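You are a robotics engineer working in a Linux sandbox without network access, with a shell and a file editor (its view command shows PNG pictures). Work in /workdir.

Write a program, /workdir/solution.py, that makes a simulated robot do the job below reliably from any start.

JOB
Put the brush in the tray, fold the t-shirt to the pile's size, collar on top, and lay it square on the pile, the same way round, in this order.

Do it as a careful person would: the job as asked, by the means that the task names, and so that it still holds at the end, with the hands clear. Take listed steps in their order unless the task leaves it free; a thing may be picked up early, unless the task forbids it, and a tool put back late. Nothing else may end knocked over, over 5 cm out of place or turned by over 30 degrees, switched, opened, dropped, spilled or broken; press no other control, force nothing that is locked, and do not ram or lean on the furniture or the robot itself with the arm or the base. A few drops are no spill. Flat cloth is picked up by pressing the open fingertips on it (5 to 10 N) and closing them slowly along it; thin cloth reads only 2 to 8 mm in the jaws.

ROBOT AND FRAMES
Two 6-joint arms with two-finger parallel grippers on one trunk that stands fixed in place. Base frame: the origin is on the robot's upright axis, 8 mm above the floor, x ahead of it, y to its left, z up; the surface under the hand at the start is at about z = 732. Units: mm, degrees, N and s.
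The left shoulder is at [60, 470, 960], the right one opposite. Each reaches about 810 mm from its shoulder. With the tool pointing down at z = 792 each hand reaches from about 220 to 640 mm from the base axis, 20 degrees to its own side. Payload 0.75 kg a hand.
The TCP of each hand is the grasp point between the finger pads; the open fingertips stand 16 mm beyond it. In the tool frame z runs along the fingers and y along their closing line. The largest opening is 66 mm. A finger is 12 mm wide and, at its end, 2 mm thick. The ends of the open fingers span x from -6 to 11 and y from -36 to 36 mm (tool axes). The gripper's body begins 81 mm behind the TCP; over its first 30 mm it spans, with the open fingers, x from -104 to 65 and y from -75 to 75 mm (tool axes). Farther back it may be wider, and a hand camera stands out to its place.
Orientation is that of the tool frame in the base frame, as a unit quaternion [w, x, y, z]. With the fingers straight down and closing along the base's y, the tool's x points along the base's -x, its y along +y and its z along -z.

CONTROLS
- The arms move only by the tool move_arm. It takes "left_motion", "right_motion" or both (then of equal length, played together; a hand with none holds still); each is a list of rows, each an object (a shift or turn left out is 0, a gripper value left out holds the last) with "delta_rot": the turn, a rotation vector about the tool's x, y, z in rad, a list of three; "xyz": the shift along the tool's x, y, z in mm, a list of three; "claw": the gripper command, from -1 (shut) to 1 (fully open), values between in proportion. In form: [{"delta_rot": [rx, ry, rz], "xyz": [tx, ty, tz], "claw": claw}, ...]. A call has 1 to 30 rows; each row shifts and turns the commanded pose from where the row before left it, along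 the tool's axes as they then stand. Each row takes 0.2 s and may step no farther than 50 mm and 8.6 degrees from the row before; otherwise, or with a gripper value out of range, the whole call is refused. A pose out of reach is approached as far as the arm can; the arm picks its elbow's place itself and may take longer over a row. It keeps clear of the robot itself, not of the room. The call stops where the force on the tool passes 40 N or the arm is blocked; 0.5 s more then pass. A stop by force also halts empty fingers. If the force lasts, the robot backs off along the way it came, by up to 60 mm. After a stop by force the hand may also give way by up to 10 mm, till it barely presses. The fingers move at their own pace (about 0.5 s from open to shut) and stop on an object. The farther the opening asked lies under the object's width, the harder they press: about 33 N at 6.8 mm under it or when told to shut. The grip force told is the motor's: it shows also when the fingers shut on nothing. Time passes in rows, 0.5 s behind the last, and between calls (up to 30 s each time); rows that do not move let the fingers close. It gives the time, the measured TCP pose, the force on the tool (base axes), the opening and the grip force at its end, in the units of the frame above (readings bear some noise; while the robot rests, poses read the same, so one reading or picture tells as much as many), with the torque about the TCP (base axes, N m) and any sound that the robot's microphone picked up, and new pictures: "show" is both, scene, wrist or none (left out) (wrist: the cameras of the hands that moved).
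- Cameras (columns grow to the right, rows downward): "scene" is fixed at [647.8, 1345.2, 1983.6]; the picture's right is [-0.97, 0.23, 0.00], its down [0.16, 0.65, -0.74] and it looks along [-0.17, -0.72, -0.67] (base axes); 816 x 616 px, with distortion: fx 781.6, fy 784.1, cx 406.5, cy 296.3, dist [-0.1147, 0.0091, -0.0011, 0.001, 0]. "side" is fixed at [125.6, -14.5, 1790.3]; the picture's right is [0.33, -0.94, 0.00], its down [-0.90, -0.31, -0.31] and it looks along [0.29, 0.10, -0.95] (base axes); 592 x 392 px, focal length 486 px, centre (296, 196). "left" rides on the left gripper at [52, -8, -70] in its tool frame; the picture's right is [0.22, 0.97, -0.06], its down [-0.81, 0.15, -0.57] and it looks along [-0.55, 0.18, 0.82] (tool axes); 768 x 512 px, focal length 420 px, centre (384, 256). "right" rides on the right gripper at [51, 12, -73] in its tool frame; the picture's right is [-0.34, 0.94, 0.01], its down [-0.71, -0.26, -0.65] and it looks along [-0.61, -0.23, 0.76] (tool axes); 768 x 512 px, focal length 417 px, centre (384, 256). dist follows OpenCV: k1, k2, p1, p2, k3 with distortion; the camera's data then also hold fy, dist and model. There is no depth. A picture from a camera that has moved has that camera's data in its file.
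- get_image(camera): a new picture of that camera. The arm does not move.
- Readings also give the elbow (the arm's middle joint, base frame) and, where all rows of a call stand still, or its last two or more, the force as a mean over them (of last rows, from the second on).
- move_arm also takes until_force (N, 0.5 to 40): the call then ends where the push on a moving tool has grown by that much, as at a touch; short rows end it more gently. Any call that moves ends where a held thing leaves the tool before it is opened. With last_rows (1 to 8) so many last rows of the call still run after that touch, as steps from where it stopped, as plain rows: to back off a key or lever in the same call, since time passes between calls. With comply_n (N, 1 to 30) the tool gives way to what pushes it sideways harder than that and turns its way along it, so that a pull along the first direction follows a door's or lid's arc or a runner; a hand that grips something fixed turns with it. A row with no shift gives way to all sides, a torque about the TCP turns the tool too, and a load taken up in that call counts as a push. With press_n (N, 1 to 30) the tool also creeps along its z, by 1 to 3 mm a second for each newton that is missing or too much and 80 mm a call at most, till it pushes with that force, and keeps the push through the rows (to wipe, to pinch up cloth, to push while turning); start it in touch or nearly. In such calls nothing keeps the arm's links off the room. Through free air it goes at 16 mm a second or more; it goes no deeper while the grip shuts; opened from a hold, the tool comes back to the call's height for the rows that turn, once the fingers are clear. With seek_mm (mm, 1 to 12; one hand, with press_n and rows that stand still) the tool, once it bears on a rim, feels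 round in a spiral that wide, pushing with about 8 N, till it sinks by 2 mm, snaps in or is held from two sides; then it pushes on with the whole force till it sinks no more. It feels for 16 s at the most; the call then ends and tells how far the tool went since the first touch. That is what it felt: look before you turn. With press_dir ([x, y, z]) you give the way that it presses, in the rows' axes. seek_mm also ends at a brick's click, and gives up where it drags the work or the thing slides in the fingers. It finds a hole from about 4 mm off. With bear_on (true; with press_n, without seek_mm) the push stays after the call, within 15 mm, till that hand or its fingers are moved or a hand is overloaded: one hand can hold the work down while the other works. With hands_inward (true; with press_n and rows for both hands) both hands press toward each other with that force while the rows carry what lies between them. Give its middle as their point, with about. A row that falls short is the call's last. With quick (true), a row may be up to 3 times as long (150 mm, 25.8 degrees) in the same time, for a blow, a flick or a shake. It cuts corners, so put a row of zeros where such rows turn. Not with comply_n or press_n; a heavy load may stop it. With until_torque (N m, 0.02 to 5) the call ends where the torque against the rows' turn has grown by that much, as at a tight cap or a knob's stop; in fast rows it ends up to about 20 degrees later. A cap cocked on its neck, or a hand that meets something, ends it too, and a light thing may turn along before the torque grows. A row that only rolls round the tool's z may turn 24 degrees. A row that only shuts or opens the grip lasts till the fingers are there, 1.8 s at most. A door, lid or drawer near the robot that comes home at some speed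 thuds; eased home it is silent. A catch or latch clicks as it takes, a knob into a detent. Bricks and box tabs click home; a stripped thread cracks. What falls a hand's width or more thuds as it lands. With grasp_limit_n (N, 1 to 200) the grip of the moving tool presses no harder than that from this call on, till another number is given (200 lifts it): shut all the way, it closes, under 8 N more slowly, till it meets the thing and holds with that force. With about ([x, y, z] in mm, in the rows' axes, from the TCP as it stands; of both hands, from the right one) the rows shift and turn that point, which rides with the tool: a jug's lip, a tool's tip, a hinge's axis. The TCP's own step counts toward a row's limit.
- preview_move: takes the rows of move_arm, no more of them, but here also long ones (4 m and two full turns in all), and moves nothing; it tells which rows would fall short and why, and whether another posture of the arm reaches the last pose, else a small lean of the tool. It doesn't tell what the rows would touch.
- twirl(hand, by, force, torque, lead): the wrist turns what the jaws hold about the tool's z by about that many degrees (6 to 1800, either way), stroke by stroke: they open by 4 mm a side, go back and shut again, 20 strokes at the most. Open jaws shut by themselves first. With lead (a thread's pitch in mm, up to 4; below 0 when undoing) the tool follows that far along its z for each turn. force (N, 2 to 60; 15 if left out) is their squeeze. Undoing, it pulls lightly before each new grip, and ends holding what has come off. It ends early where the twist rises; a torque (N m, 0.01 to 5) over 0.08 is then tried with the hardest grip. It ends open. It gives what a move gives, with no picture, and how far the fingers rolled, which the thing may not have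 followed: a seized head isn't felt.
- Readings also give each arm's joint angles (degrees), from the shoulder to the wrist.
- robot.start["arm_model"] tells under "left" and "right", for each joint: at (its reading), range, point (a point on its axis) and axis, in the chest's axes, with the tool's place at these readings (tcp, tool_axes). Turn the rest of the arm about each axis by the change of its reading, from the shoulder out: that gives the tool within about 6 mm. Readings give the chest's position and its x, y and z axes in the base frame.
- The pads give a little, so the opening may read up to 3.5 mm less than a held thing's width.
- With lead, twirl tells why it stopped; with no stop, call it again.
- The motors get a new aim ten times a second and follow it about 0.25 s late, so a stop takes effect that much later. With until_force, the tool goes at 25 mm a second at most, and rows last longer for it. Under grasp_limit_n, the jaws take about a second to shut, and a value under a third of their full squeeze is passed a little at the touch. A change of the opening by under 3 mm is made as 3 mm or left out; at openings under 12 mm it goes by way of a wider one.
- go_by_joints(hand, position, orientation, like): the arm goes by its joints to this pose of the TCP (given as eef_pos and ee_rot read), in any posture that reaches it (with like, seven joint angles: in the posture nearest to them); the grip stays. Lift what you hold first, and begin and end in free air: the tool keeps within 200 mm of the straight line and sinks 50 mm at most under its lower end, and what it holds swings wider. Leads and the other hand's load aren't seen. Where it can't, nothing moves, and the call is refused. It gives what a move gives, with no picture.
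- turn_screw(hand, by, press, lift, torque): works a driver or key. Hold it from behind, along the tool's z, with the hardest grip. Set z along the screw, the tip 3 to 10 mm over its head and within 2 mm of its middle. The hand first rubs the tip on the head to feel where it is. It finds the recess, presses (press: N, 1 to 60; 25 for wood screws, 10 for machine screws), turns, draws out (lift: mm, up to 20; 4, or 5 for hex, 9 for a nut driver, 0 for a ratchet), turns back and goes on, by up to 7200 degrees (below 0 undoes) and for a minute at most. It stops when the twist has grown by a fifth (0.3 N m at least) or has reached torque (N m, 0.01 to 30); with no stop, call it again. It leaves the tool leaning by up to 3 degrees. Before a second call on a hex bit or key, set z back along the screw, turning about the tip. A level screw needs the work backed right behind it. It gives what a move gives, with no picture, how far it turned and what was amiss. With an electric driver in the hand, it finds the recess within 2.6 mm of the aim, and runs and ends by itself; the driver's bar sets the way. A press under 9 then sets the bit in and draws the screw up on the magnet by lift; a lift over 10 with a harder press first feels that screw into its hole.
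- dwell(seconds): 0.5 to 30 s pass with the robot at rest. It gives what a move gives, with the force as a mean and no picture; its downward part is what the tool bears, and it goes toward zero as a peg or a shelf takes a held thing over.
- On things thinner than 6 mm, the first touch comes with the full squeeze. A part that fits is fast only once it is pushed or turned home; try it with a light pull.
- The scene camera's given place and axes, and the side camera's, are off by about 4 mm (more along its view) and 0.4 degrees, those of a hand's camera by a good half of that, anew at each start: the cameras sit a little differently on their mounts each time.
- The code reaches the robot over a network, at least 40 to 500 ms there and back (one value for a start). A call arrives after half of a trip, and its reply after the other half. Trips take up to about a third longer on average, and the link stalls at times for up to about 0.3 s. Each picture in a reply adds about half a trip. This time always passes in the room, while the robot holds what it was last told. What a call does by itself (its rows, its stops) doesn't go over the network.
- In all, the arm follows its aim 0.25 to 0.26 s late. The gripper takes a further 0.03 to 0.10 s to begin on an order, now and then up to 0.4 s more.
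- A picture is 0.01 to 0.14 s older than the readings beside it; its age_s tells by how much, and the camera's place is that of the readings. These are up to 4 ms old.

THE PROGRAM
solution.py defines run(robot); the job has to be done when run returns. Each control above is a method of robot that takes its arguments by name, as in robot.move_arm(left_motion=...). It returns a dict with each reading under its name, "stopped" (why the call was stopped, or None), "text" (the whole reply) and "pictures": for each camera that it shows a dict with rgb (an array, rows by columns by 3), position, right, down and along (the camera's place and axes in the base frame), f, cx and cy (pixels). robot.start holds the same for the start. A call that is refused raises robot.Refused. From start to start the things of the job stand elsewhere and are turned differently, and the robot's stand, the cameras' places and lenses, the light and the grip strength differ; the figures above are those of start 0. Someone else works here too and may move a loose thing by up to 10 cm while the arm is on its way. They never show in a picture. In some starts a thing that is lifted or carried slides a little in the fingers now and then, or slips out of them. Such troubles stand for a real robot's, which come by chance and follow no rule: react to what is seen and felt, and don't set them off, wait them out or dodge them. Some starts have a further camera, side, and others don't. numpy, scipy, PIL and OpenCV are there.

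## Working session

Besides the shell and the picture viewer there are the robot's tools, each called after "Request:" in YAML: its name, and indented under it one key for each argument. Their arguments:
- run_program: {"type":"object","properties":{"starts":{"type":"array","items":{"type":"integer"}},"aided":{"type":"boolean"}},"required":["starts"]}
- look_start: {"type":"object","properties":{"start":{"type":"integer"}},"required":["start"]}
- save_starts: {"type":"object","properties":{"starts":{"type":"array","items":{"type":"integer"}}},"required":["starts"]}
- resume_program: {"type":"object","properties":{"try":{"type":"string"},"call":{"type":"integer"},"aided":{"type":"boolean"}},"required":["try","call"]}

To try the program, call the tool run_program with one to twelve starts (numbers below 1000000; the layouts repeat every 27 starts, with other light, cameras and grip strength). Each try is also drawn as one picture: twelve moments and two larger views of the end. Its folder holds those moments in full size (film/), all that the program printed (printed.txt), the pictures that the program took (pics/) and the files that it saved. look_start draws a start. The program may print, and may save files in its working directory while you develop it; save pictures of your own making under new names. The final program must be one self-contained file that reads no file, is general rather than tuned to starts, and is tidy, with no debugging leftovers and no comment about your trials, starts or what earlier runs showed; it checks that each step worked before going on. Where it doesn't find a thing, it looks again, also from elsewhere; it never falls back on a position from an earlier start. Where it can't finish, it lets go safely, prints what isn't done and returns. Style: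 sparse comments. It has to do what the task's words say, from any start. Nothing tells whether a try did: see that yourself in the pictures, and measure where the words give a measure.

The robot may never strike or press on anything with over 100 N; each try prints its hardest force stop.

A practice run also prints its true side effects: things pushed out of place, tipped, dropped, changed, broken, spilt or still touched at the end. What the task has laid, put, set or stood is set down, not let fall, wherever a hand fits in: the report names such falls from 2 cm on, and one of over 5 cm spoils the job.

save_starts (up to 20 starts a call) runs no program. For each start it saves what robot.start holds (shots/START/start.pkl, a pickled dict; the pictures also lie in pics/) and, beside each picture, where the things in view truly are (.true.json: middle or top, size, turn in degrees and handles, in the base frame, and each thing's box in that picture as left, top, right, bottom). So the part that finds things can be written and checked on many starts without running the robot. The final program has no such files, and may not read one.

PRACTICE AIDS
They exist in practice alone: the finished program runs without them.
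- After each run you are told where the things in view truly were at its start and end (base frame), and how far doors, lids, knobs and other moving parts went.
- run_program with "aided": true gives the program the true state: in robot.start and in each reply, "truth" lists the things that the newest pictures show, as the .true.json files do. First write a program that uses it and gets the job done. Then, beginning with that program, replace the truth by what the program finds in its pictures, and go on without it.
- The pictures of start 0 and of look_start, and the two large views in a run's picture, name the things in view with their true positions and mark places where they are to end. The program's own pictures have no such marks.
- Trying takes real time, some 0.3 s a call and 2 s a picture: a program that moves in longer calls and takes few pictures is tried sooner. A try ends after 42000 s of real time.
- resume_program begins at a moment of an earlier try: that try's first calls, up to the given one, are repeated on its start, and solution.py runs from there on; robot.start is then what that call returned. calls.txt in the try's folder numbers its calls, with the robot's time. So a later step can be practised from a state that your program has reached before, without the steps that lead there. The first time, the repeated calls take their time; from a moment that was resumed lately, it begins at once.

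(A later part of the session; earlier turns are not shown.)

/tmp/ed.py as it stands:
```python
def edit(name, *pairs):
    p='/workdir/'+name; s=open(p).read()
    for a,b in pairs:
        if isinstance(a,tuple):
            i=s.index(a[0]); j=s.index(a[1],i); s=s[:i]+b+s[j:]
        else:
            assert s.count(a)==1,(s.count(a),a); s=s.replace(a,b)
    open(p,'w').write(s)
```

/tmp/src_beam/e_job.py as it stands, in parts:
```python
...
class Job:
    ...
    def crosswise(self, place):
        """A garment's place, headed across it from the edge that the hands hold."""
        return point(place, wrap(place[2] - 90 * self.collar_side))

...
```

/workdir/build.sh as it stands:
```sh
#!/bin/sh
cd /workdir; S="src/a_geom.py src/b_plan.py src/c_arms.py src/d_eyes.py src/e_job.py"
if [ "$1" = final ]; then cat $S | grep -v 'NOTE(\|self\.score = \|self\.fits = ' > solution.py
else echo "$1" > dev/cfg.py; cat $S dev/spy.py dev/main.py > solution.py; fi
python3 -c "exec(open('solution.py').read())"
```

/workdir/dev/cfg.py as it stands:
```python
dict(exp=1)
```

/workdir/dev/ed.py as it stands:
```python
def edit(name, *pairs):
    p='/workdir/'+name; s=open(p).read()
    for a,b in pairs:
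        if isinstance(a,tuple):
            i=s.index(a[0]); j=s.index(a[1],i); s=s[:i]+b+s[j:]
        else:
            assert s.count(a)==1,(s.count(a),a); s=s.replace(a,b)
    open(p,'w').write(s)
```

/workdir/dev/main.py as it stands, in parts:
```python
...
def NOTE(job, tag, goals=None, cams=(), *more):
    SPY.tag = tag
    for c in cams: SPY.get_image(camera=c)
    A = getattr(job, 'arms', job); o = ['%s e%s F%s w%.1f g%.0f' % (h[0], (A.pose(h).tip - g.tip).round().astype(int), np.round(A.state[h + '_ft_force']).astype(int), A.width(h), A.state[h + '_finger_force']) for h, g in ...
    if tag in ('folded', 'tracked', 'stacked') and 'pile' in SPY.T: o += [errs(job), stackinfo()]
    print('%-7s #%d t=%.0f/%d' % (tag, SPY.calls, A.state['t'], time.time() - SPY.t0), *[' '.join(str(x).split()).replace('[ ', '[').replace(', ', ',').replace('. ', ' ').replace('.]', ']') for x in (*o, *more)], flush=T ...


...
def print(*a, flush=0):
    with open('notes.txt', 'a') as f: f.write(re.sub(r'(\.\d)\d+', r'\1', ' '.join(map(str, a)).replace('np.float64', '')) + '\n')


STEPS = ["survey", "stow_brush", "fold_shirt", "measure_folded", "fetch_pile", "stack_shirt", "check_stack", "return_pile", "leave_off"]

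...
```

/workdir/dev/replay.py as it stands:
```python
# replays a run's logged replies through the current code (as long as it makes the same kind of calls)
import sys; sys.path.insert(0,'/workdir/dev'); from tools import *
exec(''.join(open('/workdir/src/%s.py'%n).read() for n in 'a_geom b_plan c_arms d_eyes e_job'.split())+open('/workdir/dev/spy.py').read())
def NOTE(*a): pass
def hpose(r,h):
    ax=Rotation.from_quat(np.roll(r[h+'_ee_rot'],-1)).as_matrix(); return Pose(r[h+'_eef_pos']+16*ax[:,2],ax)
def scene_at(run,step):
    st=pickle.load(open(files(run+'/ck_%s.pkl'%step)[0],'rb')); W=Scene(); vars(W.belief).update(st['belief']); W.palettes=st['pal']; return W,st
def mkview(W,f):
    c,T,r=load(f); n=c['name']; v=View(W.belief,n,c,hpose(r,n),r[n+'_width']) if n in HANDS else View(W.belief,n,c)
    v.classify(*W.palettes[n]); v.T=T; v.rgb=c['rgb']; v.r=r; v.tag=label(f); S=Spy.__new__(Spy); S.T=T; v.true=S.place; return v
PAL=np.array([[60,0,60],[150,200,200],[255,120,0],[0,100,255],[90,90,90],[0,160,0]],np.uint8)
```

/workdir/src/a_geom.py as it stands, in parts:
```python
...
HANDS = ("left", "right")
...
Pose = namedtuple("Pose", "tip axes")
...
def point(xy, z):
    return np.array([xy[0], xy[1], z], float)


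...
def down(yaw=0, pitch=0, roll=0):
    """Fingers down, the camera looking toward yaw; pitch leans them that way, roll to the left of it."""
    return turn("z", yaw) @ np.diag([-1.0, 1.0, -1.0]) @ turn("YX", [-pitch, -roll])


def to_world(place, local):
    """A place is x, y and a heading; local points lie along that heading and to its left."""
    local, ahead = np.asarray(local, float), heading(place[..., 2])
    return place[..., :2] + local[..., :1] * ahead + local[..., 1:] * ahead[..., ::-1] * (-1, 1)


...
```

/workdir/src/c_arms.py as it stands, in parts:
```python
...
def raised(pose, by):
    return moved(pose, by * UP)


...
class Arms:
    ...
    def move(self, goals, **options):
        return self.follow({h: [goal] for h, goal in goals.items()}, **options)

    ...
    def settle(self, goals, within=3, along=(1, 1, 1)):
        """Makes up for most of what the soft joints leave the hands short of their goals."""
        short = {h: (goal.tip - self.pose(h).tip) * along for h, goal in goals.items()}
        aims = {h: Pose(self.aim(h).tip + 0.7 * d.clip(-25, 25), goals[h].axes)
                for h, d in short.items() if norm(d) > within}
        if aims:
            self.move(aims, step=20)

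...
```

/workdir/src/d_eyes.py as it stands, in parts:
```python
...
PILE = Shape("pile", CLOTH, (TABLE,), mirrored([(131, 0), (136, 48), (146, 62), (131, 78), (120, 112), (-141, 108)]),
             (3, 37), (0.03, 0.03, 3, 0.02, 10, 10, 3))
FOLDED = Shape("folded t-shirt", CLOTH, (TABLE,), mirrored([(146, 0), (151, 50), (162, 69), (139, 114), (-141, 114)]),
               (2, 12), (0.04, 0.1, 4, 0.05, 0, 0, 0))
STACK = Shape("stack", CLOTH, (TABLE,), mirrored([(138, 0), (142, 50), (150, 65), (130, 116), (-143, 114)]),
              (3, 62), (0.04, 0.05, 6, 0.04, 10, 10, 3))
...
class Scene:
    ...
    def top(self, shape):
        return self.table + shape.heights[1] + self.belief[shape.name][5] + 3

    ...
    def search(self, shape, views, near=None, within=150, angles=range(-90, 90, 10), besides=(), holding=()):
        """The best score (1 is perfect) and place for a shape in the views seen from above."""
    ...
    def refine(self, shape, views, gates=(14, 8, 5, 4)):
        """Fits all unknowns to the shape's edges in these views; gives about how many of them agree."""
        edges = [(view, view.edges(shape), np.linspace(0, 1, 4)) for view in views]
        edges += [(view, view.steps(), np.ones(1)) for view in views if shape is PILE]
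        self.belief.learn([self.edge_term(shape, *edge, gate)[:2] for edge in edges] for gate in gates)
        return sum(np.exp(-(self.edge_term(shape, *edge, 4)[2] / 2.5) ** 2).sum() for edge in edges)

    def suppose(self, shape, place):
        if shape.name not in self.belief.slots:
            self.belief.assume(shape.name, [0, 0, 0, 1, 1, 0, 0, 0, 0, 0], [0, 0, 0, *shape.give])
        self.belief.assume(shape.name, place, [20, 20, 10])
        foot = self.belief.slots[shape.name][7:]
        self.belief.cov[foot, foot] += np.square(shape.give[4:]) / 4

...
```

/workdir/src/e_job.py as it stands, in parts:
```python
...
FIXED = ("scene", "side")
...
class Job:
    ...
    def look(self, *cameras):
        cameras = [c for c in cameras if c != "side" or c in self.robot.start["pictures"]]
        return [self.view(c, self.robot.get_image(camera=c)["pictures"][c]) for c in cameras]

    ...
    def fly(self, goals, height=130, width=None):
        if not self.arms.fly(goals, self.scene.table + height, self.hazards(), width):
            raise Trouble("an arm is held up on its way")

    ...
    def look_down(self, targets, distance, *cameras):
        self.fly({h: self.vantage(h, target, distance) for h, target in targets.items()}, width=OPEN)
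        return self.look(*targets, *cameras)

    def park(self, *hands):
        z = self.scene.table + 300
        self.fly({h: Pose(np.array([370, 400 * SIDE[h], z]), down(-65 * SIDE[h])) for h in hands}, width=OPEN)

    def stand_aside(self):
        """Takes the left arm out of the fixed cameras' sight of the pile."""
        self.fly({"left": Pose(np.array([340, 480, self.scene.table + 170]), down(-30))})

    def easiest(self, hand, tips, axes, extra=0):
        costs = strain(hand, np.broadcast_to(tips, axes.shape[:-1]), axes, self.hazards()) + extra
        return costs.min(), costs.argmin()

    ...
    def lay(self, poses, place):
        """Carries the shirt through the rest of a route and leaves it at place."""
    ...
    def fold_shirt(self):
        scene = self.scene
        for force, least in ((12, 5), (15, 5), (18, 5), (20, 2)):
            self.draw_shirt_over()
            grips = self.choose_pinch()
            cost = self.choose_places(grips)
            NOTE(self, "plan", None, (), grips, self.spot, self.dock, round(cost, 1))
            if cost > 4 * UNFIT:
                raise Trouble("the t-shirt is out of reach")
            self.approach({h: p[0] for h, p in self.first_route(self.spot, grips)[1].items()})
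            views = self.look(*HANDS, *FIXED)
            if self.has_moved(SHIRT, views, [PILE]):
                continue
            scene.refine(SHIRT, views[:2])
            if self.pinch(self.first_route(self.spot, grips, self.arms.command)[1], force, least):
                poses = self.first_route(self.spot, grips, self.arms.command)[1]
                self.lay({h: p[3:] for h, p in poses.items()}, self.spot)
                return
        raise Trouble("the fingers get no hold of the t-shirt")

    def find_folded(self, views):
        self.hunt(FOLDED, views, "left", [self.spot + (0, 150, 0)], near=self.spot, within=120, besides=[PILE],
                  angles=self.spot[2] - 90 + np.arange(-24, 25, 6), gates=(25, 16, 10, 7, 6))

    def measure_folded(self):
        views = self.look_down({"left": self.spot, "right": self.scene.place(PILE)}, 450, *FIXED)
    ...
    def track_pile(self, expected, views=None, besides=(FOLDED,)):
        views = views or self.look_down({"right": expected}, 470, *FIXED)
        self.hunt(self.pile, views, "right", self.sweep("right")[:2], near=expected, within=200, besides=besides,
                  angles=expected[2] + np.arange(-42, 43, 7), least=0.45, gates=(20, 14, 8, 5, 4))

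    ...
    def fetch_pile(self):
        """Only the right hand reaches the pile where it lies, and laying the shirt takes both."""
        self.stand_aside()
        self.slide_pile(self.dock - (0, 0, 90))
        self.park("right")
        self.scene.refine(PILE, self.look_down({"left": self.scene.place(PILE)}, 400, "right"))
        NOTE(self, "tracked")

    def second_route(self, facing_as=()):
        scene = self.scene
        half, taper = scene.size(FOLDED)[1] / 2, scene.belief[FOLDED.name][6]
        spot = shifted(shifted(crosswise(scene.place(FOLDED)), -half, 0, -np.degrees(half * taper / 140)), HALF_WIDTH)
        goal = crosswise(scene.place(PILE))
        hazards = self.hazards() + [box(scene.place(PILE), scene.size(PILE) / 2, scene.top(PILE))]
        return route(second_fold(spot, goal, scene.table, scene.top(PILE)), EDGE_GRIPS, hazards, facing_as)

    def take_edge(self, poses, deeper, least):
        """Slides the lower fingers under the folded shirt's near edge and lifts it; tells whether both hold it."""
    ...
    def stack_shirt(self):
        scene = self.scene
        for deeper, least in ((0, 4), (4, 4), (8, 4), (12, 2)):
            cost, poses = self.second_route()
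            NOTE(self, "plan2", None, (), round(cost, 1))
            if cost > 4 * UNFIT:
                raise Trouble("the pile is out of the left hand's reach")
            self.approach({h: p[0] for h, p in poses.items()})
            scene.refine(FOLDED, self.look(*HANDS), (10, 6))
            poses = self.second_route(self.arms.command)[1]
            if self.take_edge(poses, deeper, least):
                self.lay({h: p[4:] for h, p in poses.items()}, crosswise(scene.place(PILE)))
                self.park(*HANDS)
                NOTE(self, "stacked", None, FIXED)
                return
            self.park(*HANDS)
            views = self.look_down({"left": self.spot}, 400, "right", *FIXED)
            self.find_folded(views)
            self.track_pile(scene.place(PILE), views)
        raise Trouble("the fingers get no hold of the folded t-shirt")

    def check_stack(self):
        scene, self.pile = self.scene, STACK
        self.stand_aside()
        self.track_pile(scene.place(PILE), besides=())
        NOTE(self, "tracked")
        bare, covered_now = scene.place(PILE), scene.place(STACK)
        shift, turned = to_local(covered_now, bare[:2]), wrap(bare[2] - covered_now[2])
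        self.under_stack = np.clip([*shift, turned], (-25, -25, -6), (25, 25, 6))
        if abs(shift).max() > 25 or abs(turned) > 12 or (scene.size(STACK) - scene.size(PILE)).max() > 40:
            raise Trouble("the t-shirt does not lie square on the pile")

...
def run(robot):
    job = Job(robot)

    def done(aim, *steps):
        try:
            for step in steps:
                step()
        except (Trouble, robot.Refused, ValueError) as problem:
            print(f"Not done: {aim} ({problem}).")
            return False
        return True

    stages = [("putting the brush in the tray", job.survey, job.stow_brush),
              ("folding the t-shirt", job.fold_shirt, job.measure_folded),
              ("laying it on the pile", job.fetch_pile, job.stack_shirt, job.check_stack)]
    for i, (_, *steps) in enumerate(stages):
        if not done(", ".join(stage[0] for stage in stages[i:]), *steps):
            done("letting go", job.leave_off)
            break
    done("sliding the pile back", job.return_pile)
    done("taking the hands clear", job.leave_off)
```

```bash
cd /workdir && python3 - <<'EOF'
exec(open('dev/ed.py').read())
edit('src/e_job.py',
('''            scene.refine(FOLDED, self.look(*HANDS), (10, 6))
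            poses = self.second_route(self.arms.command)[1]
            if self.take_edge(poses, deeper, least):
                self.lay({h: p[4:] for h, p in poses.items()}, crosswise(scene.place(PILE)))
                self.park(*HANDS)
                NOTE(self, "stacked", None, FIXED)
                return
            self.park(*HANDS)
            views = self.look_down({"left": self.spot}, 400, "right", *FIXED)
            self.find_folded(views)
            self.track_pile(scene.place(PILE), views)
''','''            views = self.look(*HANDS, *FIXED)
            if not self.has_moved(PILE, views, [FOLDED]):
                scene.refine(FOLDED, views[:2], (10, 6))
                poses = self.second_route(self.arms.command)[1]
                if self.take_edge(poses, deeper, least):
                    self.lay({h: p[4:] for h, p in poses.items()}, crosswise(scene.place(PILE)))
                    self.park(*HANDS)
                    NOTE(self, "stacked", None, FIXED)
                    return
            self.park(*HANDS)
            views = self.look_down({"left": self.spot}, 400, "right", *FIXED)
            self.find_folded(views)
            self.track_pile(scene.place(PILE), views)
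            self.fetch_pile()
'''),
('''    def check_stack(self):
        scene, self.pile = self.scene, STACK
        self.stand_aside()
        self.track_pile(scene.place(PILE), besides=())
        NOTE(self, "tracked")
''','''    def pat_shirt(self):
        """Pats down the corners of the fold opposite the collar, which tend to stand up."""
        arms, scene, self.pile = self.arms, self.scene, STACK
        scene.suppose(STACK, scene.place(PILE))
        self.stand_aside()
        self.track_pile(scene.place(STACK), besides=())
        NOTE(self, "tracked")
        place = scene.place(STACK)
        axes = np.array([down(place[2] + yaw) for yaw in (0, 180)])
        for corner in to_world(place, [(-115, 70), (-115, -65)]):
            tip = point(corner, scene.top(PILE) + 14)
            pose = Pose(tip, axes[self.easiest("right", tip, axes)[1]])
            self.fly({"right": raised(pose, 55)}, 110, 44)
            arms.settle({"right": raised(pose, 55)}, 4)
            arms.move({"right": pose}, step=10)
            NOTE(self, "pat", {"right": pose})
            arms.move({"right": raised(pose, 60)}, step=15)

    def check_stack(self):
        scene = self.scene
        self.track_pile(scene.place(STACK), besides=())
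        NOTE(self, "tracked")
'''),
('job.stack_shirt, job.check_stack','job.stack_shirt, job.pat_shirt, job.check_stack'))
edit('dev/main.py',('"stack_shirt", "check_stack"','"stack_shirt", "pat_shirt", "check_stack"'))
EOF
cp dev/exp.py dev/exp_pat.py
cat > dev/exp.py <<'EOF'
def EXP(job):
    # pretend that the pile was moved: the belief is put off once, on odd starts
    orig=job.approach; state={'n':0}
    def approach(goals):
        orig(goals)
        if FOLDED.name in job.scene.belief.slots:
            W=job.scene
            if not state['n'] and int(os.getcwd()[-1])%2:
                W.belief.mean[W.belief.slots[PILE.name][:2]]+=(35,-45); print('belief put off')
            state['n']+=1
    job.approach=approach
    hm=job.has_moved
    def has_moved(shape,views,besides=()):
        W=job.scene; b=W.place(shape).copy(); where=dict(near=b,besides=besides,angles=b[2]+np.arange(-48,49,8))
        if state['n'] and shape is PILE: print('scores',[(int(100*s),p) for s,p in (W.search(shape,views,within=r,**where) for r in (150,8))])
        r=hm(shape,views,besides)
        if r: print('MOVED',shape.name,b.round(),W.place(shape).round())
        return r
    job.has_moved=has_moved
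EOF
./build.sh "dict(exp=1,resume=('059','fetch_pile'),noside='odd')"; grep -h '== fetch_pile' runs/059_start*/notes.txt; ls -d runs/059_start*
```

```text
== fetch_pile #184 t=305/1218 
== fetch_pile #143 t=253/907 
== fetch_pile #182 t=259/942 
== fetch_pile #175 t=212/871 
== fetch_pile #156 t=231/769 
== fetch_pile #197 t=235/939 
== fetch_pile #157 t=198/885 
== fetch_pile #158 t=206/978 
runs/059_start125
runs/059_start131
runs/059_start205
runs/059_start220
runs/059_start224
runs/059_start226
runs/059_start227
runs/059_start228
```

Request:
resume_program:
  try: "059_start131"
  call: 143
  aided: true

```text
start 131: the program ran to its end; ended at 461 s after 106 calls; force stops 0; side effects: none; picture: runs/060_start131/film.png
truly, at the start (base frame, mm): brush middle [681.0, -227.0, 753.0], turned 46.0 degrees; tray top [234.0, 288.0, 739.0], turned -87.0 degrees; blue work t-shirt middle [385.0, -35.0, 739.0], its own corners (two of the hem, then the upper outer ends) [[252.0, -256.0, 736.0], [230.0, 172.0, 737.0], [334.0, 282.0, 737.0], [367.0, -355.0, 737.0]], the middle of its top edge [236.0, -43.0, 743.0], 59% lying open; tray middle [234.0, 288.0, 746.0], turned -87.0 degrees; folded blue work t-shirt middle [410.0, -537.0, 766.0], turned -89.0 degrees; folded blue work t-shirt middle [422.0, -550.0, 745.0], turned -92.0 degrees
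truly, at the end (base frame, mm): brush middle [232.0, 283.0, 757.0], turned 3.0 degrees; tray top [234.0, 288.0, 739.0], turned -87.0 degrees; blue work t-shirt middle [392.0, -531.0, 787.0], its own corners (two of the hem, then the upper outer ends) [[519.0, -511.0, 778.0], [525.0, -574.0, 778.0], [424.0, -470.0, 786.0], [424.0, -582.0, 778.0]], the middle of its top edge [539.0, -533.0, 783.0], 28% lying open; folded blue work t-shirt middle [396.0, -530.0, 766.0], turned -86.0 degrees; folded blue work t-shirt middle [406.0, -536.0, 745.0], turned -91.0 degrees; tray middle [234.0, 288.0, 746.0], turned -87.0 degrees; glasses case middle [622.0, -616.0, 753.0], turned -98.0 degrees
```

```bash
cd /workdir && cut -c1-230 runs/060_start131/notes.txt | grep -v '^pushed'
```

```text
plan2   #143 t=253/0 16.2
belief put off
scores [(86, array([ 400. , -220. ,  -94.2])), (47, array([ 435. , -255. , -142.2]))]
MOVED pile [ 441. -257.  -94.] [ 406. -213.  -94.]
tracked #158 t=283/34 zt+3 p[-2 3 1][290 223] pile [408 -215 -95] low [14 -15] -1
plan2   #158 t=283/35 16.4
scores [(86, array([ 400. , -220. ,  -94.3])), (86, array([ 400. , -215. ,  -94.3]))]
in2     #167 t=299/65 l e[-1 -2 3] F[-5 2 4] w55.4 g0 r e[-33 15 -4] F[-11 -7 10] w55.9 g1
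shut2   #168 t=301/115 l e[8 -4 5] F[4 0 2] w7.4 g17 r e[11 -6 -2] F[0 -4 5] w6.7 g18
lay     #173 t=309/301 l e[-2 0 -2] F[1 -4 4] w7.1 g16 r e[0 2 -8] F[0 4 5] w6.0 g16
laid    #179 t=320/547 l e[4 0 3] F[2 -2 4] w7.1 g16 r e[1 0 -1] F[0 0 4] w6.2 g16
stacked #184 t=331/633 zt+3 p[-2 3 1][290 223] pile [408 -215 -95] low [14 -15] -1 | shirt [404 -215 -96] corners [[-145,-112],[129,-123],[139,114],[-123,108]] neck [143 -12] top 81
== stack_shirt #185 t=334/634 
tracked #189 t=338/640 zt+3 p[-5 -4 -2][289 243] pile [408 -215 -95] low [14 -15] -1 | shirt [404 -215 -96] corners [[-145,-112],[129,-123],[139,114],[-123,108]] neck [143 -12] top 81
pat     #192 t=350/667 r e[-1 1 0] F[2 1 7] w43.7 g0
pat     #196 t=357/724 r e[0 -2 -1] F[1 1 7] w44.2 g0
== pat_shirt #198 t=360/759 
tracked #201 t=363/762 zt+3 p[-4 -4 -2][288 243] pile [408 -215 -95] low [14 -15] -1 | shirt [404 -215 -95] corners [[-145,-114],[129,-123],[139,114],[-122,107]] neck [143 -12] top 76
== check_stack #202 t=366/764 
stroke  #202 t=366/771 [-146 -81 0] 147 to [457 -350 -45] lean 18
tracked #214 t=394/943 zt+3 p[1 -3 -3][289 244] pile [471 -350 -46] low [7 -10] -3 | shirt [468 -353 -47] corners [[-120,108],[-146,-112],[128,-124],[140,112]] neck [142 -12] top 76
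stroke  #214 t=394/943 [-72 117 -90] 148 to [408 -482 -2] lean 10
tracked #226 t=417/1126 zt+3 p[1 -2 -2][291 246] pile [428 -479 3] low [7 -7] -4 | shirt [427 -486 4] corners [[-128,97],[-145,-115],[129,-123],[138,114]] neck [143 -11] top 79
stroke  #226 t=417/1126 [152 27 180] 16 to [406 -481 6] lean 17
tracked #236 t=434/1275 zt+3 p[3 -1 -2][291 246] pile [393 -488 7] low [11 -3] -5 | shirt [392 -494 7] corners [[140,113],[-127,100],[-147,-112],[128,-125]] neck [142 -13] top 79
stroke  #236 t=434/1275 [24 117 -90] 52 to [393 -540 3] lean 34
tracked #246 t=451/1334 zt+3 p[2 -1 -3][291 247] pile [396 -530 4] low [10 -7] -5 | shirt [394 -536 4] corners [[139,114],[-127,99],[-147,-112],[128,-124]] neck [142 -13] top 78
== return_pile #247 t=454/1336 
== leave_off #249 t=461/1341 
```

```bash
cd /workdir && ./build.sh final && md5sum solution.py && wc -l solution.py && awk 'length>120' solution.py | wc -l && grep -n 'NOTE\|SPY\|open(' solution.py; python3 -m pyflakes solution.py 2>&1 | head; cp solution.py old/solution_061.py
```

```text
229d336f03fd3bf0edba1af179a18b6d  solution.py
1510 solution.py
0
python3.13: No module named pyflakes
```

Request:
run_program:
  starts: [247,248,249,250,251,252,253,254,255,256,257,261]

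```text
start 247: the program ran to its end; ended at 292 s after 212 calls; force stops 0; side effects: none; picture: runs/061_start247/film.png
truly, at the start (base frame, mm): brush middle [686.0, -326.0, 764.0], turned -107.0 degrees; tray top [243.0, 352.0, 751.0], turned -90.0 degrees; blue work t-shirt middle [377.0, 22.0, 752.0], its own corners (two of the hem, then the upper outer ends) [[233.0, -192.0, 749.0], [233.0, 237.0, 750.0], [343.0, 342.0, 750.0], [343.0, -297.0, 750.0]], the middle of its top edge [229.0, 22.0, 756.0], 59% lying open; tray middle [243.0, 352.0, 759.0], turned -90.0 degrees; folded blue work t-shirt middle [379.0, -457.0, 779.0], turned -96.0 degrees; folded blue work t-shirt middle [390.0, -474.0, 758.0], turned -99.0 degrees; spray bottle middle [745.0, -142.0, 882.0], turned 158.0 degrees
truly, at the end (base frame, mm): brush middle [240.0, 347.0, 769.0], turned 180.0 degrees; tray top [243.0, 352.0, 751.0], turned -90.0 degrees; blue work t-shirt middle [376.0, -451.0, 799.0], its own corners (two of the hem, then the upper outer ends) [[508.0, -462.0, 791.0], [500.0, -518.0, 791.0], [426.0, -399.0, 799.0], [400.0, -518.0, 791.0]], the middle of its top edge [519.0, -482.0, 798.0], 28% lying open; folded blue work t-shirt middle [384.0, -454.0, 779.0], turned -100.0 degrees; folded blue work t-shirt middle [387.0, -465.0, 758.0], turned -104.0 degrees; tray middle [243.0, 352.0, 759.0], turned -90.0 degrees; glasses case middle [592.0, -563.0, 766.0], turned -104.0 degrees; glasses case middle [678.0, -558.0, 817.0], turned 177.0 degrees

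start 248: the program ran to its end; ended at 339 s after 245 calls; force stops 0; side effects: none; picture: runs/061_start248/film.png
truly, at the start (base frame, mm): brush middle [729.0, -316.0, 762.0], turned -52.0 degrees; tray top [338.0, 302.0, 746.0], turned -96.0 degrees; blue work t-shirt middle [437.0, -40.0, 747.0], its own corners (two of the hem, then the upper outer ends) [[273.0, -239.0, 744.0], [316.0, 187.0, 745.0], [435.0, 281.0, 745.0], [371.0, -354.0, 745.0]], the middle of its top edge [290.0, -25.0, 751.0], 59% lying open; tray middle [338.0, 302.0, 754.0], turned -96.0 degrees; folded blue work t-shirt middle [405.0, -515.0, 774.0], turned -96.0 degrees; folded blue work t-shirt middle [416.0, -527.0, 753.0], turned -99.0 degrees
truly, at the end (base frame, mm): brush middle [336.0, 298.0, 766.0], turned -6.0 degrees; tray top [338.0, 302.0, 747.0], turned -96.0 degrees; blue work t-shirt middle [412.0, -509.0, 795.0], its own corners (two of the hem, then the upper outer ends) [[545.0, -492.0, 786.0], [543.0, -571.0, 786.0], [446.0, -452.0, 796.0], [451.0, -560.0, 786.0]], the middle of its top edge [560.0, -520.0, 792.0], 28% lying open; folded blue work t-shirt middle [417.0, -505.0, 774.0], turned -91.0 degrees; tray middle [338.0, 302.0, 754.0], turned -96.0 degrees; folded blue work t-shirt middle [428.0, -510.0, 753.0], turned -95.0 degrees; glasses case middle [603.0, -613.0, 767.0], turned -99.0 degrees

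start 249: the program ran to its end; ended at 391 s after 256 calls; force stops 0; side effects: none; picture: runs/061_start249/film.png
truly, at the start (base frame, mm): brush middle [674.0, -221.0, 759.0], turned -179.0 degrees; tray top [250.0, 367.0, 744.0], turned -85.0 degrees; blue work t-shirt middle [412.0, 50.0, 744.0], its own corners (two of the hem, then the upper outer ends) [[287.0, -176.0, 741.0], [251.0, 251.0, 742.0], [351.0, 365.0, 742.0], [405.0, -271.0, 742.0]], the middle of its top edge [264.0, 37.0, 748.0], 59% lying open; tray middle [250.0, 367.0, 752.0], turned -85.0 degrees; folded blue work t-shirt middle [441.0, -424.0, 771.0], turned -93.0 degrees; folded blue work t-shirt middle [453.0, -438.0, 750.0], turned -96.0 degrees
truly, at the end (base frame, mm): brush middle [252.0, 363.0, 763.0], turned 6.0 degrees; tray top [250.0, 367.0, 744.0], turned -85.0 degrees; blue work t-shirt middle [436.0, -420.0, 792.0], its own corners (two of the hem, then the upper outer ends) [[574.0, -405.0, 782.0], [568.0, -472.0, 783.0], [472.0, -359.0, 797.0], [473.0, -485.0, 783.0]], the middle of its top edge [582.0, -427.0, 789.0], 27% lying open; folded blue work t-shirt middle [436.0, -422.0, 771.0], turned -90.0 degrees; folded blue work t-shirt middle [443.0, -435.0, 750.0], turned -94.0 degrees; tray middle [250.0, 367.0, 752.0], turned -85.0 degrees; glasses case middle [674.0, -467.0, 758.0], turned -80.0 degrees

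start 250: the program ran to its end; ended at 311 s after 222 calls; force stops 0; side effects: none; picture: runs/061_start250/film.png
truly, at the start (base frame, mm): brush middle [705.0, -316.0, 751.0], turned 10.0 degrees; tray top [330.0, 232.0, 736.0], turned -94.0 degrees; blue work t-shirt middle [438.0, -108.0, 736.0], its own corners (two of the hem, then the upper outer ends) [[279.0, -310.0, 734.0], [312.0, 117.0, 734.0], [429.0, 213.0, 735.0], [379.0, -423.0, 735.0]], the middle of its top edge [290.0, -96.0, 740.0], 59% lying open; tray middle [330.0, 232.0, 744.0], turned -94.0 degrees; folded blue work t-shirt middle [386.0, -569.0, 764.0], turned -99.0 degrees; folded blue work t-shirt middle [396.0, -585.0, 742.0], turned -101.0 degrees
truly, at the end (base frame, mm): brush middle [332.0, 228.0, 755.0], turned -5.0 degrees; tray top [330.0, 232.0, 736.0], turned -94.0 degrees; blue work t-shirt middle [397.0, -564.0, 785.0], its own corners (two of the hem, then the upper outer ends) [[528.0, -579.0, 776.0], [520.0, -642.0, 776.0], [442.0, -512.0, 787.0], [415.0, -629.0, 776.0]], the middle of its top edge [539.0, -596.0, 783.0], 28% lying open; folded blue work t-shirt middle [399.0, -569.0, 764.0], turned -101.0 degrees; folded blue work t-shirt middle [407.0, -586.0, 742.0], turned -103.0 degrees; tray middle [330.0, 232.0, 744.0], turned -94.0 degrees

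start 251: the program ran to its end; ended at 392 s after 249 calls; force stops 0; side effects: none; picture: runs/061_start251/film.png
truly, at the start (base frame, mm): brush middle [696.0, -171.0, 751.0], turned 95.0 degrees; tray top [264.0, 175.0, 736.0], turned -83.0 degrees; blue work t-shirt middle [436.0, -136.0, 737.0], its own corners (two of the hem, then the upper outer ends) [[319.0, -366.0, 734.0], [268.0, 59.0, 735.0], [364.0, 176.0, 735.0], [440.0, -457.0, 735.0]], the middle of its top edge [289.0, -154.0, 741.0], 59% lying open; tray middle [264.0, 175.0, 744.0], turned -83.0 degrees
truly, at the end (base frame, mm): brush middle [262.0, 170.0, 755.0], turned 7.0 degrees; tray top [264.0, 175.0, 736.0], turned -83.0 degrees; blue work t-shirt middle [476.0, -629.0, 785.0], its own corners (two of the hem, then the upper outer ends) [[606.0, -606.0, 776.0], [619.0, -670.0, 776.0], [525.0, -572.0, 784.0], [518.0, -699.0, 776.0]], the middle of its top edge [618.0, -614.0, 786.0], 27% lying open; folded blue work t-shirt middle [477.0, -624.0, 764.0], turned -88.0 degrees; folded blue work t-shirt middle [486.0, -636.0, 743.0], turned -90.0 degrees; tray middle [264.0, 175.0, 744.0], turned -83.0 degrees

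start 252: the program ran to its end; ended at 390 s after 255 calls; force stops 0; side effects: none; picture: runs/061_start252/film.png
truly, at the start (base frame, mm): brush middle [624.0, -437.0, 747.0], turned -13.0 degrees; tray top [315.0, 177.0, 735.0], turned -96.0 degrees; blue work t-shirt middle [411.0, -166.0, 735.0], its own corners (two of the hem, then the upper outer ends) [[244.0, -363.0, 732.0], [293.0, 63.0, 733.0], [413.0, 155.0, 734.0], [341.0, -479.0, 734.0]], the middle of its top edge [264.0, -149.0, 739.0], 59% lying open; tray middle [315.0, 177.0, 743.0], turned -96.0 degrees; folded blue work t-shirt middle [320.0, -656.0, 762.0], turned -97.0 degrees; folded blue work t-shirt middle [331.0, -669.0, 741.0], turned -100.0 degrees; glasses case middle [647.0, -750.0, 804.0], turned -5.0 degrees; glasses case middle [550.0, -763.0, 749.0], turned -109.0 degrees; ear plug carton middle [805.0, -549.0, 761.0], turned -95.0 degrees; spray bottle middle [787.0, -259.0, 865.0], turned -56.0 degrees; ear plug carton middle [787.0, -666.0, 761.0], turned -93.0 degrees; glasses case middle [708.0, -773.0, 749.0], turned -94.0 degrees; ear plug carton middle [782.0, -751.0, 761.0], turned -96.0 degrees
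truly, at the end (base frame, mm): brush middle [317.0, 172.0, 752.0], turned -6.0 degrees; tray top [315.0, 177.0, 735.0], turned -96.0 degrees; blue work t-shirt middle [324.0, -647.0, 783.0], its own corners (two of the hem, then the upper outer ends) [[468.0, -647.0, 772.0], [452.0, -710.0, 774.0], [361.0, -592.0, 782.0], [368.0, -711.0, 774.0]], the middle of its top edge [466.0, -668.0, 783.0], 27% lying open; folded blue work t-shirt middle [324.0, -649.0, 762.0], turned -94.0 degrees; tray middle [315.0, 177.0, 743.0], turned -96.0 degrees; folded blue work t-shirt middle [334.0, -655.0, 741.0], turned -98.0 degrees

start 253: the program ran to its end; ended at 328 s after 243 calls; force stops 0; side effects: none; picture: runs/061_start253/film.png
truly, at the start (base frame, mm): brush middle [669.0, -159.0, 761.0], turned 153.0 degrees; tray top [251.0, 372.0, 747.0], turned -89.0 degrees; blue work t-shirt middle [393.0, 45.0, 746.0], its own corners (two of the hem, then the upper outer ends) [[254.0, -172.0, 744.0], [244.0, 256.0, 744.0], [351.0, 364.0, 745.0], [366.0, -274.0, 745.0]], the middle of its top edge [244.0, 42.0, 750.0], 59% lying open; tray middle [251.0, 372.0, 755.0], turned -89.0 degrees
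truly, at the end (base frame, mm): brush middle [252.0, 364.0, 766.0], turned 1.0 degrees; tray top [251.0, 372.0, 747.0], turned -89.0 degrees; blue work t-shirt middle [366.0, -435.0, 798.0], its own corners (two of the hem, then the upper outer ends) [[491.0, -429.0, 786.0], [498.0, -461.0, 786.0], [385.0, -370.0, 803.0], [419.0, -481.0, 786.0]], the middle of its top edge [513.0, -424.0, 786.0], 27% lying open; folded blue work t-shirt middle [378.0, -434.0, 774.0], turned -83.0 degrees; folded blue work t-shirt middle [391.0, -437.0, 752.0], turned -87.0 degrees; tray middle [251.0, 372.0, 755.0], turned -89.0 degrees; glasses case middle [602.0, -506.0, 760.0], turned -71.0 degrees

start 254: the program ran to its end; ended at 321 s after 233 calls; force stops 0; side effects: none; picture: runs/061_start254/film.png
truly, at the start (base frame, mm): brush middle [697.0, -192.0, 760.0], turned -67.0 degrees; tray top [344.0, 384.0, 747.0], turned -89.0 degrees; blue work t-shirt middle [483.0, 56.0, 747.0], its own corners (two of the hem, then the upper outer ends) [[342.0, -160.0, 745.0], [336.0, 268.0, 745.0], [444.0, 374.0, 746.0], [452.0, -264.0, 746.0]], the middle of its top edge [334.0, 54.0, 751.0], 59% lying open; tray middle [344.0, 384.0, 755.0], turned -89.0 degrees
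truly, at the end (base frame, mm): brush middle [349.0, 379.0, 765.0], turned -180.0 degrees; tray top [344.0, 384.0, 747.0], turned -89.0 degrees; blue work t-shirt middle [464.0, -417.0, 796.0], its own corners (two of the hem, then the upper outer ends) [[585.0, -432.0, 787.0], [593.0, -498.0, 787.0], [512.0, -366.0, 795.0], [476.0, -488.0, 786.0]], the middle of its top edge [612.0, -437.0, 788.0], 28% lying open; folded blue work t-shirt middle [469.0, -416.0, 775.0], turned -97.0 degrees; tray middle [344.0, 384.0, 755.0], turned -89.0 degrees; glasses case middle [692.0, -494.0, 761.0], turned -105.0 degrees

start 255: the program ran to its end; ended at 317 s after 233 calls; force stops 0; side effects: none; picture: runs/061_start255/film.png
truly, at the start (base frame, mm): brush middle [660.0, -376.0, 755.0], turned 53.0 degrees; tray top [310.0, 334.0, 741.0], turned -90.0 degrees; blue work t-shirt middle [445.0, 4.0, 742.0], its own corners (two of the hem, then the upper outer ends) [[302.0, -211.0, 739.0], [301.0, 218.0, 740.0], [409.0, 323.0, 740.0], [412.0, -315.0, 740.0]], the middle of its top edge [296.0, 4.0, 746.0], 59% lying open; tray middle [310.0, 334.0, 749.0], turned -90.0 degrees
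truly, at the end (base frame, mm): brush middle [315.0, 328.0, 759.0], turned -180.0 degrees; tray top [310.0, 334.0, 741.0], turned -90.0 degrees; blue work t-shirt middle [418.0, -487.0, 790.0], its own corners (two of the hem, then the upper outer ends) [[549.0, -474.0, 781.0], [552.0, -541.0, 781.0], [456.0, -426.0, 791.0], [451.0, -550.0, 781.0]], the middle of its top edge [565.0, -496.0, 789.0], 27% lying open; folded blue work t-shirt middle [422.0, -486.0, 769.0], turned -89.0 degrees; folded blue work t-shirt middle [431.0, -495.0, 748.0], turned -92.0 degrees; tray middle [310.0, 334.0, 749.0], turned -90.0 degrees; glasses case middle [676.0, -545.0, 756.0], turned -89.0 degrees

start 256: the program ran to its end; ended at 335 s after 257 calls; force stops 0; side effects: none; picture: runs/061_start256/film.png
truly, at the start (base frame, mm): brush middle [674.0, -130.0, 760.0], turned -14.0 degrees; tray top [330.0, 355.0, 747.0], turned -91.0 degrees; blue work t-shirt middle [461.0, 24.0, 747.0], its own corners (two of the hem, then the upper outer ends) [[315.0, -189.0, 744.0], [319.0, 239.0, 745.0], [429.0, 343.0, 745.0], [423.0, -295.0, 745.0]], the middle of its top edge [312.0, 25.0, 751.0], 59% lying open; tray middle [330.0, 355.0, 755.0], turned -91.0 degrees
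truly, at the end (base frame, mm): brush middle [325.0, 350.0, 764.0], turned 0.0 degrees; tray top [330.0, 355.0, 747.0], turned -91.0 degrees; blue work t-shirt middle [425.0, -481.0, 796.0], its own corners (two of the hem, then the upper outer ends) [[562.0, -457.0, 785.0], [565.0, -504.0, 786.0], [456.0, -421.0, 799.0], [471.0, -542.0, 786.0]], the middle of its top edge [569.0, -476.0, 790.0], 27% lying open; folded blue work t-shirt middle [425.0, -479.0, 774.0], turned -83.0 degrees; tray middle [330.0, 355.0, 755.0], turned -91.0 degrees; folded blue work t-shirt middle [437.0, -479.0, 753.0], turned -85.0 degrees

start 257: the program ran to its end; ended at 429 s after 231 calls; force stops 0; side effects: none; picture: runs/061_start257/film.png
truly, at the start (base frame, mm): brush middle [626.0, -254.0, 753.0], turned -118.0 degrees; tray top [327.0, 370.0, 740.0], turned -90.0 degrees; blue work t-shirt middle [459.0, 39.0, 740.0], its own corners (two of the hem, then the upper outer ends) [[314.0, -174.0, 738.0], [317.0, 254.0, 738.0], [427.0, 358.0, 739.0], [422.0, -280.0, 739.0]], the middle of its top edge [311.0, 40.0, 744.0], 59% lying open; tray middle [327.0, 370.0, 747.0], turned -90.0 degrees; folded blue work t-shirt middle [409.0, -459.0, 768.0], turned -90.0 degrees
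truly, at the end (base frame, mm): brush middle [332.0, 367.0, 758.0], turned -180.0 degrees; tray top [328.0, 370.0, 740.0], turned -90.0 degrees; blue work t-shirt middle [418.0, -455.0, 789.0], its own corners (two of the hem, then the upper outer ends) [[548.0, -453.0, 780.0], [558.0, -499.0, 779.0], [457.0, -392.0, 793.0], [437.0, -526.0, 779.0]], the middle of its top edge [567.0, -455.0, 791.0], 27% lying open; folded blue work t-shirt middle [424.0, -453.0, 768.0], turned -91.0 degrees; folded blue work t-shirt middle [433.0, -464.0, 746.0], turned -93.0 degrees; tray middle [328.0, 370.0, 747.0], turned -90.0 degrees; glasses case middle [665.0, -523.0, 753.0], turned -122.0 degrees

start 261: the program ran to its end; ended at 371 s after 234 calls; force stops 0; side effects: none; picture: runs/061_start261/film.png
truly, at the start (base frame, mm): brush middle [672.0, -334.0, 758.0], turned 13.0 degrees; tray top [317.0, 324.0, 743.0], turned -93.0 degrees; blue work t-shirt middle [435.0, -12.0, 743.0], its own corners (two of the hem, then the upper outer ends) [[282.0, -219.0, 740.0], [302.0, 209.0, 741.0], [416.0, 308.0, 742.0], [386.0, -329.0, 742.0]], the middle of its top edge [287.0, -5.0, 747.0], 59% lying open; tray middle [317.0, 324.0, 750.0], turned -93.0 degrees
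truly, at the end (base frame, mm): brush middle [321.0, 319.0, 762.0], turned -3.0 degrees; tray top [317.0, 324.0, 743.0], turned -93.0 degrees; blue work t-shirt middle [429.0, -479.0, 791.0], its own corners (two of the hem, then the upper outer ends) [[555.0, -476.0, 783.0], [566.0, -525.0, 783.0], [460.0, -419.0, 791.0], [465.0, -535.0, 782.0]], the middle of its top edge [577.0, -484.0, 787.0], 28% lying open; folded blue work t-shirt middle [434.0, -481.0, 771.0], turned -90.0 degrees; folded blue work t-shirt middle [444.0, -488.0, 749.0], turned -93.0 degrees; tray middle [317.0, 324.0, 750.0], turned -93.0 degrees; glasses case middle [631.0, -610.0, 756.0], turned -110.0 degrees
```

```bash
cd /workdir && md5sum solution.py old/solution_061.py && wc -c runs/061_start*/printed.txt && cat dev/judge.py && head -3 dev/ends_057.txt && cat > dev/ends_061.txt <<'EOF'
247 376 -451 519 -482 384 -454 779 -100
248 412 -509 560 -520 417 -505 774 -91
249 436 -420 582 -427 436 -422 771 -90
250 397 -564 539 -596 399 -569 764 -101
251 476 -629 618 -614 477 -624 764 -88
252 324 -647 466 -668 324 -649 762 -94
253 366 -435 513 -424 378 -434 774 -83
254 464 -417 612 -437 469 -416 775 -97
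255 418 -487 565 -496 422 -486 769 -89
256 425 -481 569 -476 425 -479 774 -83
257 418 -455 567 -455 424 -453 768 -91
261 429 -479 577 -484 434 -481 771 -90
EOF
```

```text
229d336f03fd3bf0edba1af179a18b6d  solution.py
229d336f03fd3bf0edba1af179a18b6d  old/solution_061.py
0 runs/061_start247/printed.txt
0 runs/061_start248/printed.txt
0 runs/061_start249/printed.txt
0 runs/061_start250/printed.txt
0 runs/061_start251/printed.txt
0 runs/061_start252/printed.txt
0 runs/061_start253/printed.txt
0 runs/061_start254/printed.txt
0 runs/061_start255/printed.txt
0 runs/061_start256/printed.txt
0 runs/061_start257/printed.txt
0 runs/061_start261/printed.txt
0 total
# judge.py RUN [starts]: last pictures of unaided runs from above, in the pile's axes. ends_RUN.txt: start, shirt xy, neck xy, pile xyz yaw
exec(open('/workdir/dev/replay.py').read()); import json
run=sys.argv[1]; ims=[]; labs=[]; K=1.0
L=np.stack(np.meshgrid(np.arange(200,-200,-K),np.arange(165,-165,-K),indexing='ij'),-1)
def top(f,p,z):
    c=json.load(open(f[:-3]+'json')); c['rgb']=cv2.imread(f)[:,:,::-1].copy(); v=View(None,'side',c)
    px=v.pixels((np.insert(to_world(p,L),2,z,-1)-v.position)@v.axes).astype(np.float32)
    return cv2.remap(c['rgb'][:,:,::-1].copy(),px,None,cv2.INTER_CUBIC)
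def mask(im):
    b=np.log(cv2.GaussianBlur(im.astype(np.float32),(0,0),1.5)+3); d=b[...,0]-b[...,2]; m=opened(d>np.median(d[150:250,120:200])-0.22,5)
    n=cv2.connectedComponents(m.astype(np.uint8))[1]; return n==n[200,165]
def draw(im):
    im=bright(im)
    for g,col in ((0,(0,255,0)),(15,(0,0,255))): cv2.rectangle(im,(165-117-g,200-151-g),(165+117+g,200+151+g),col,1)
    return im
for l in open('/workdir/dev/ends_%s.txt'%run):
    s,sx,sy,nx,ny,px,py,pz,yaw=map(int,l.split())
    if sys.argv[2:] and str(s) not in sys.argv[2:]: continue
    p=np.array([px,py,yaw+90.]); d='%s_start%d/pics/'%(run,s); q=p.copy()
    for _ in range(2):
        im=top(files(d+'*right.png')[-1],q,pz+20); P=L[mask(im)]; q=shifted(q,*((P.min(0)+P.max(0))/2-to_local(p,(sx,sy))))
    box=cv2.minAreaRect(P.astype(np.float32))
    print(s,'middle',to_local(p,(sx,sy)).round(),'neck',to_local(p,(nx,ny)).round(),'silhouette',np.sort(box[1]).round())
    sd=files(d+'*side.png') or files(d+'*scene.png')
    ims.append(np.vstack([draw(im),draw(top(sd[-1],p,pz+20))])); labs.append(str(s))
mont(ims,5,'/tmp/a.png',1.0,labs)
204 433 -424 576 -400 438 -423 774 -81
205 356 -450 500 -419 358 -451 770 -73
206 438 -408 582 -372 448 -408 776 -76
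```

```bash
cd /workdir && python3 dev/judge.py 061 247 248 249 250 && cp /tmp/a.png /tmp/a1.png && python3 dev/judge.py 061 251 252 253 254 && cp /tmp/a.png /tmp/a2.png && python3 dev/judge.py 061 255 256 257 261 && cp /tmp/a.png /tmp/a3.png
```

```text
247 middle [-8.  2.] neck [138.  -4.] silhouette [252. 300.]
248 middle [-5. -4.] neck [143. -13.] silhouette [248. 302.]
249 middle [0. 2.] neck [146.  -5.] silhouette [249. 310.]
250 middle [-3.  5.] neck [143.   0.] silhouette [273. 331.]
251 middle [-1. -5.] neck [141.   5.] silhouette [240. 305.]
252 middle [-0.  2.] neck [143.  -9.] silhouette [251. 298.]
253 middle [-12.   0.] neck [135.  -7.] silhouette [254. 312.]
254 middle [-5. -2.] neck [144.  -3.] silhouette [251. 316.]
255 middle [-4. -1.] neck [143. -12.] silhouette [247. 299.]
256 middle [-0. -2.] neck [143. -15.] silhouette [246. 307.]
257 middle [-6. -2.] neck [143.   0.] silhouette [240. 308.]
261 middle [-5.  2.] neck [143.  -3.] silhouette [251. 308.]
```

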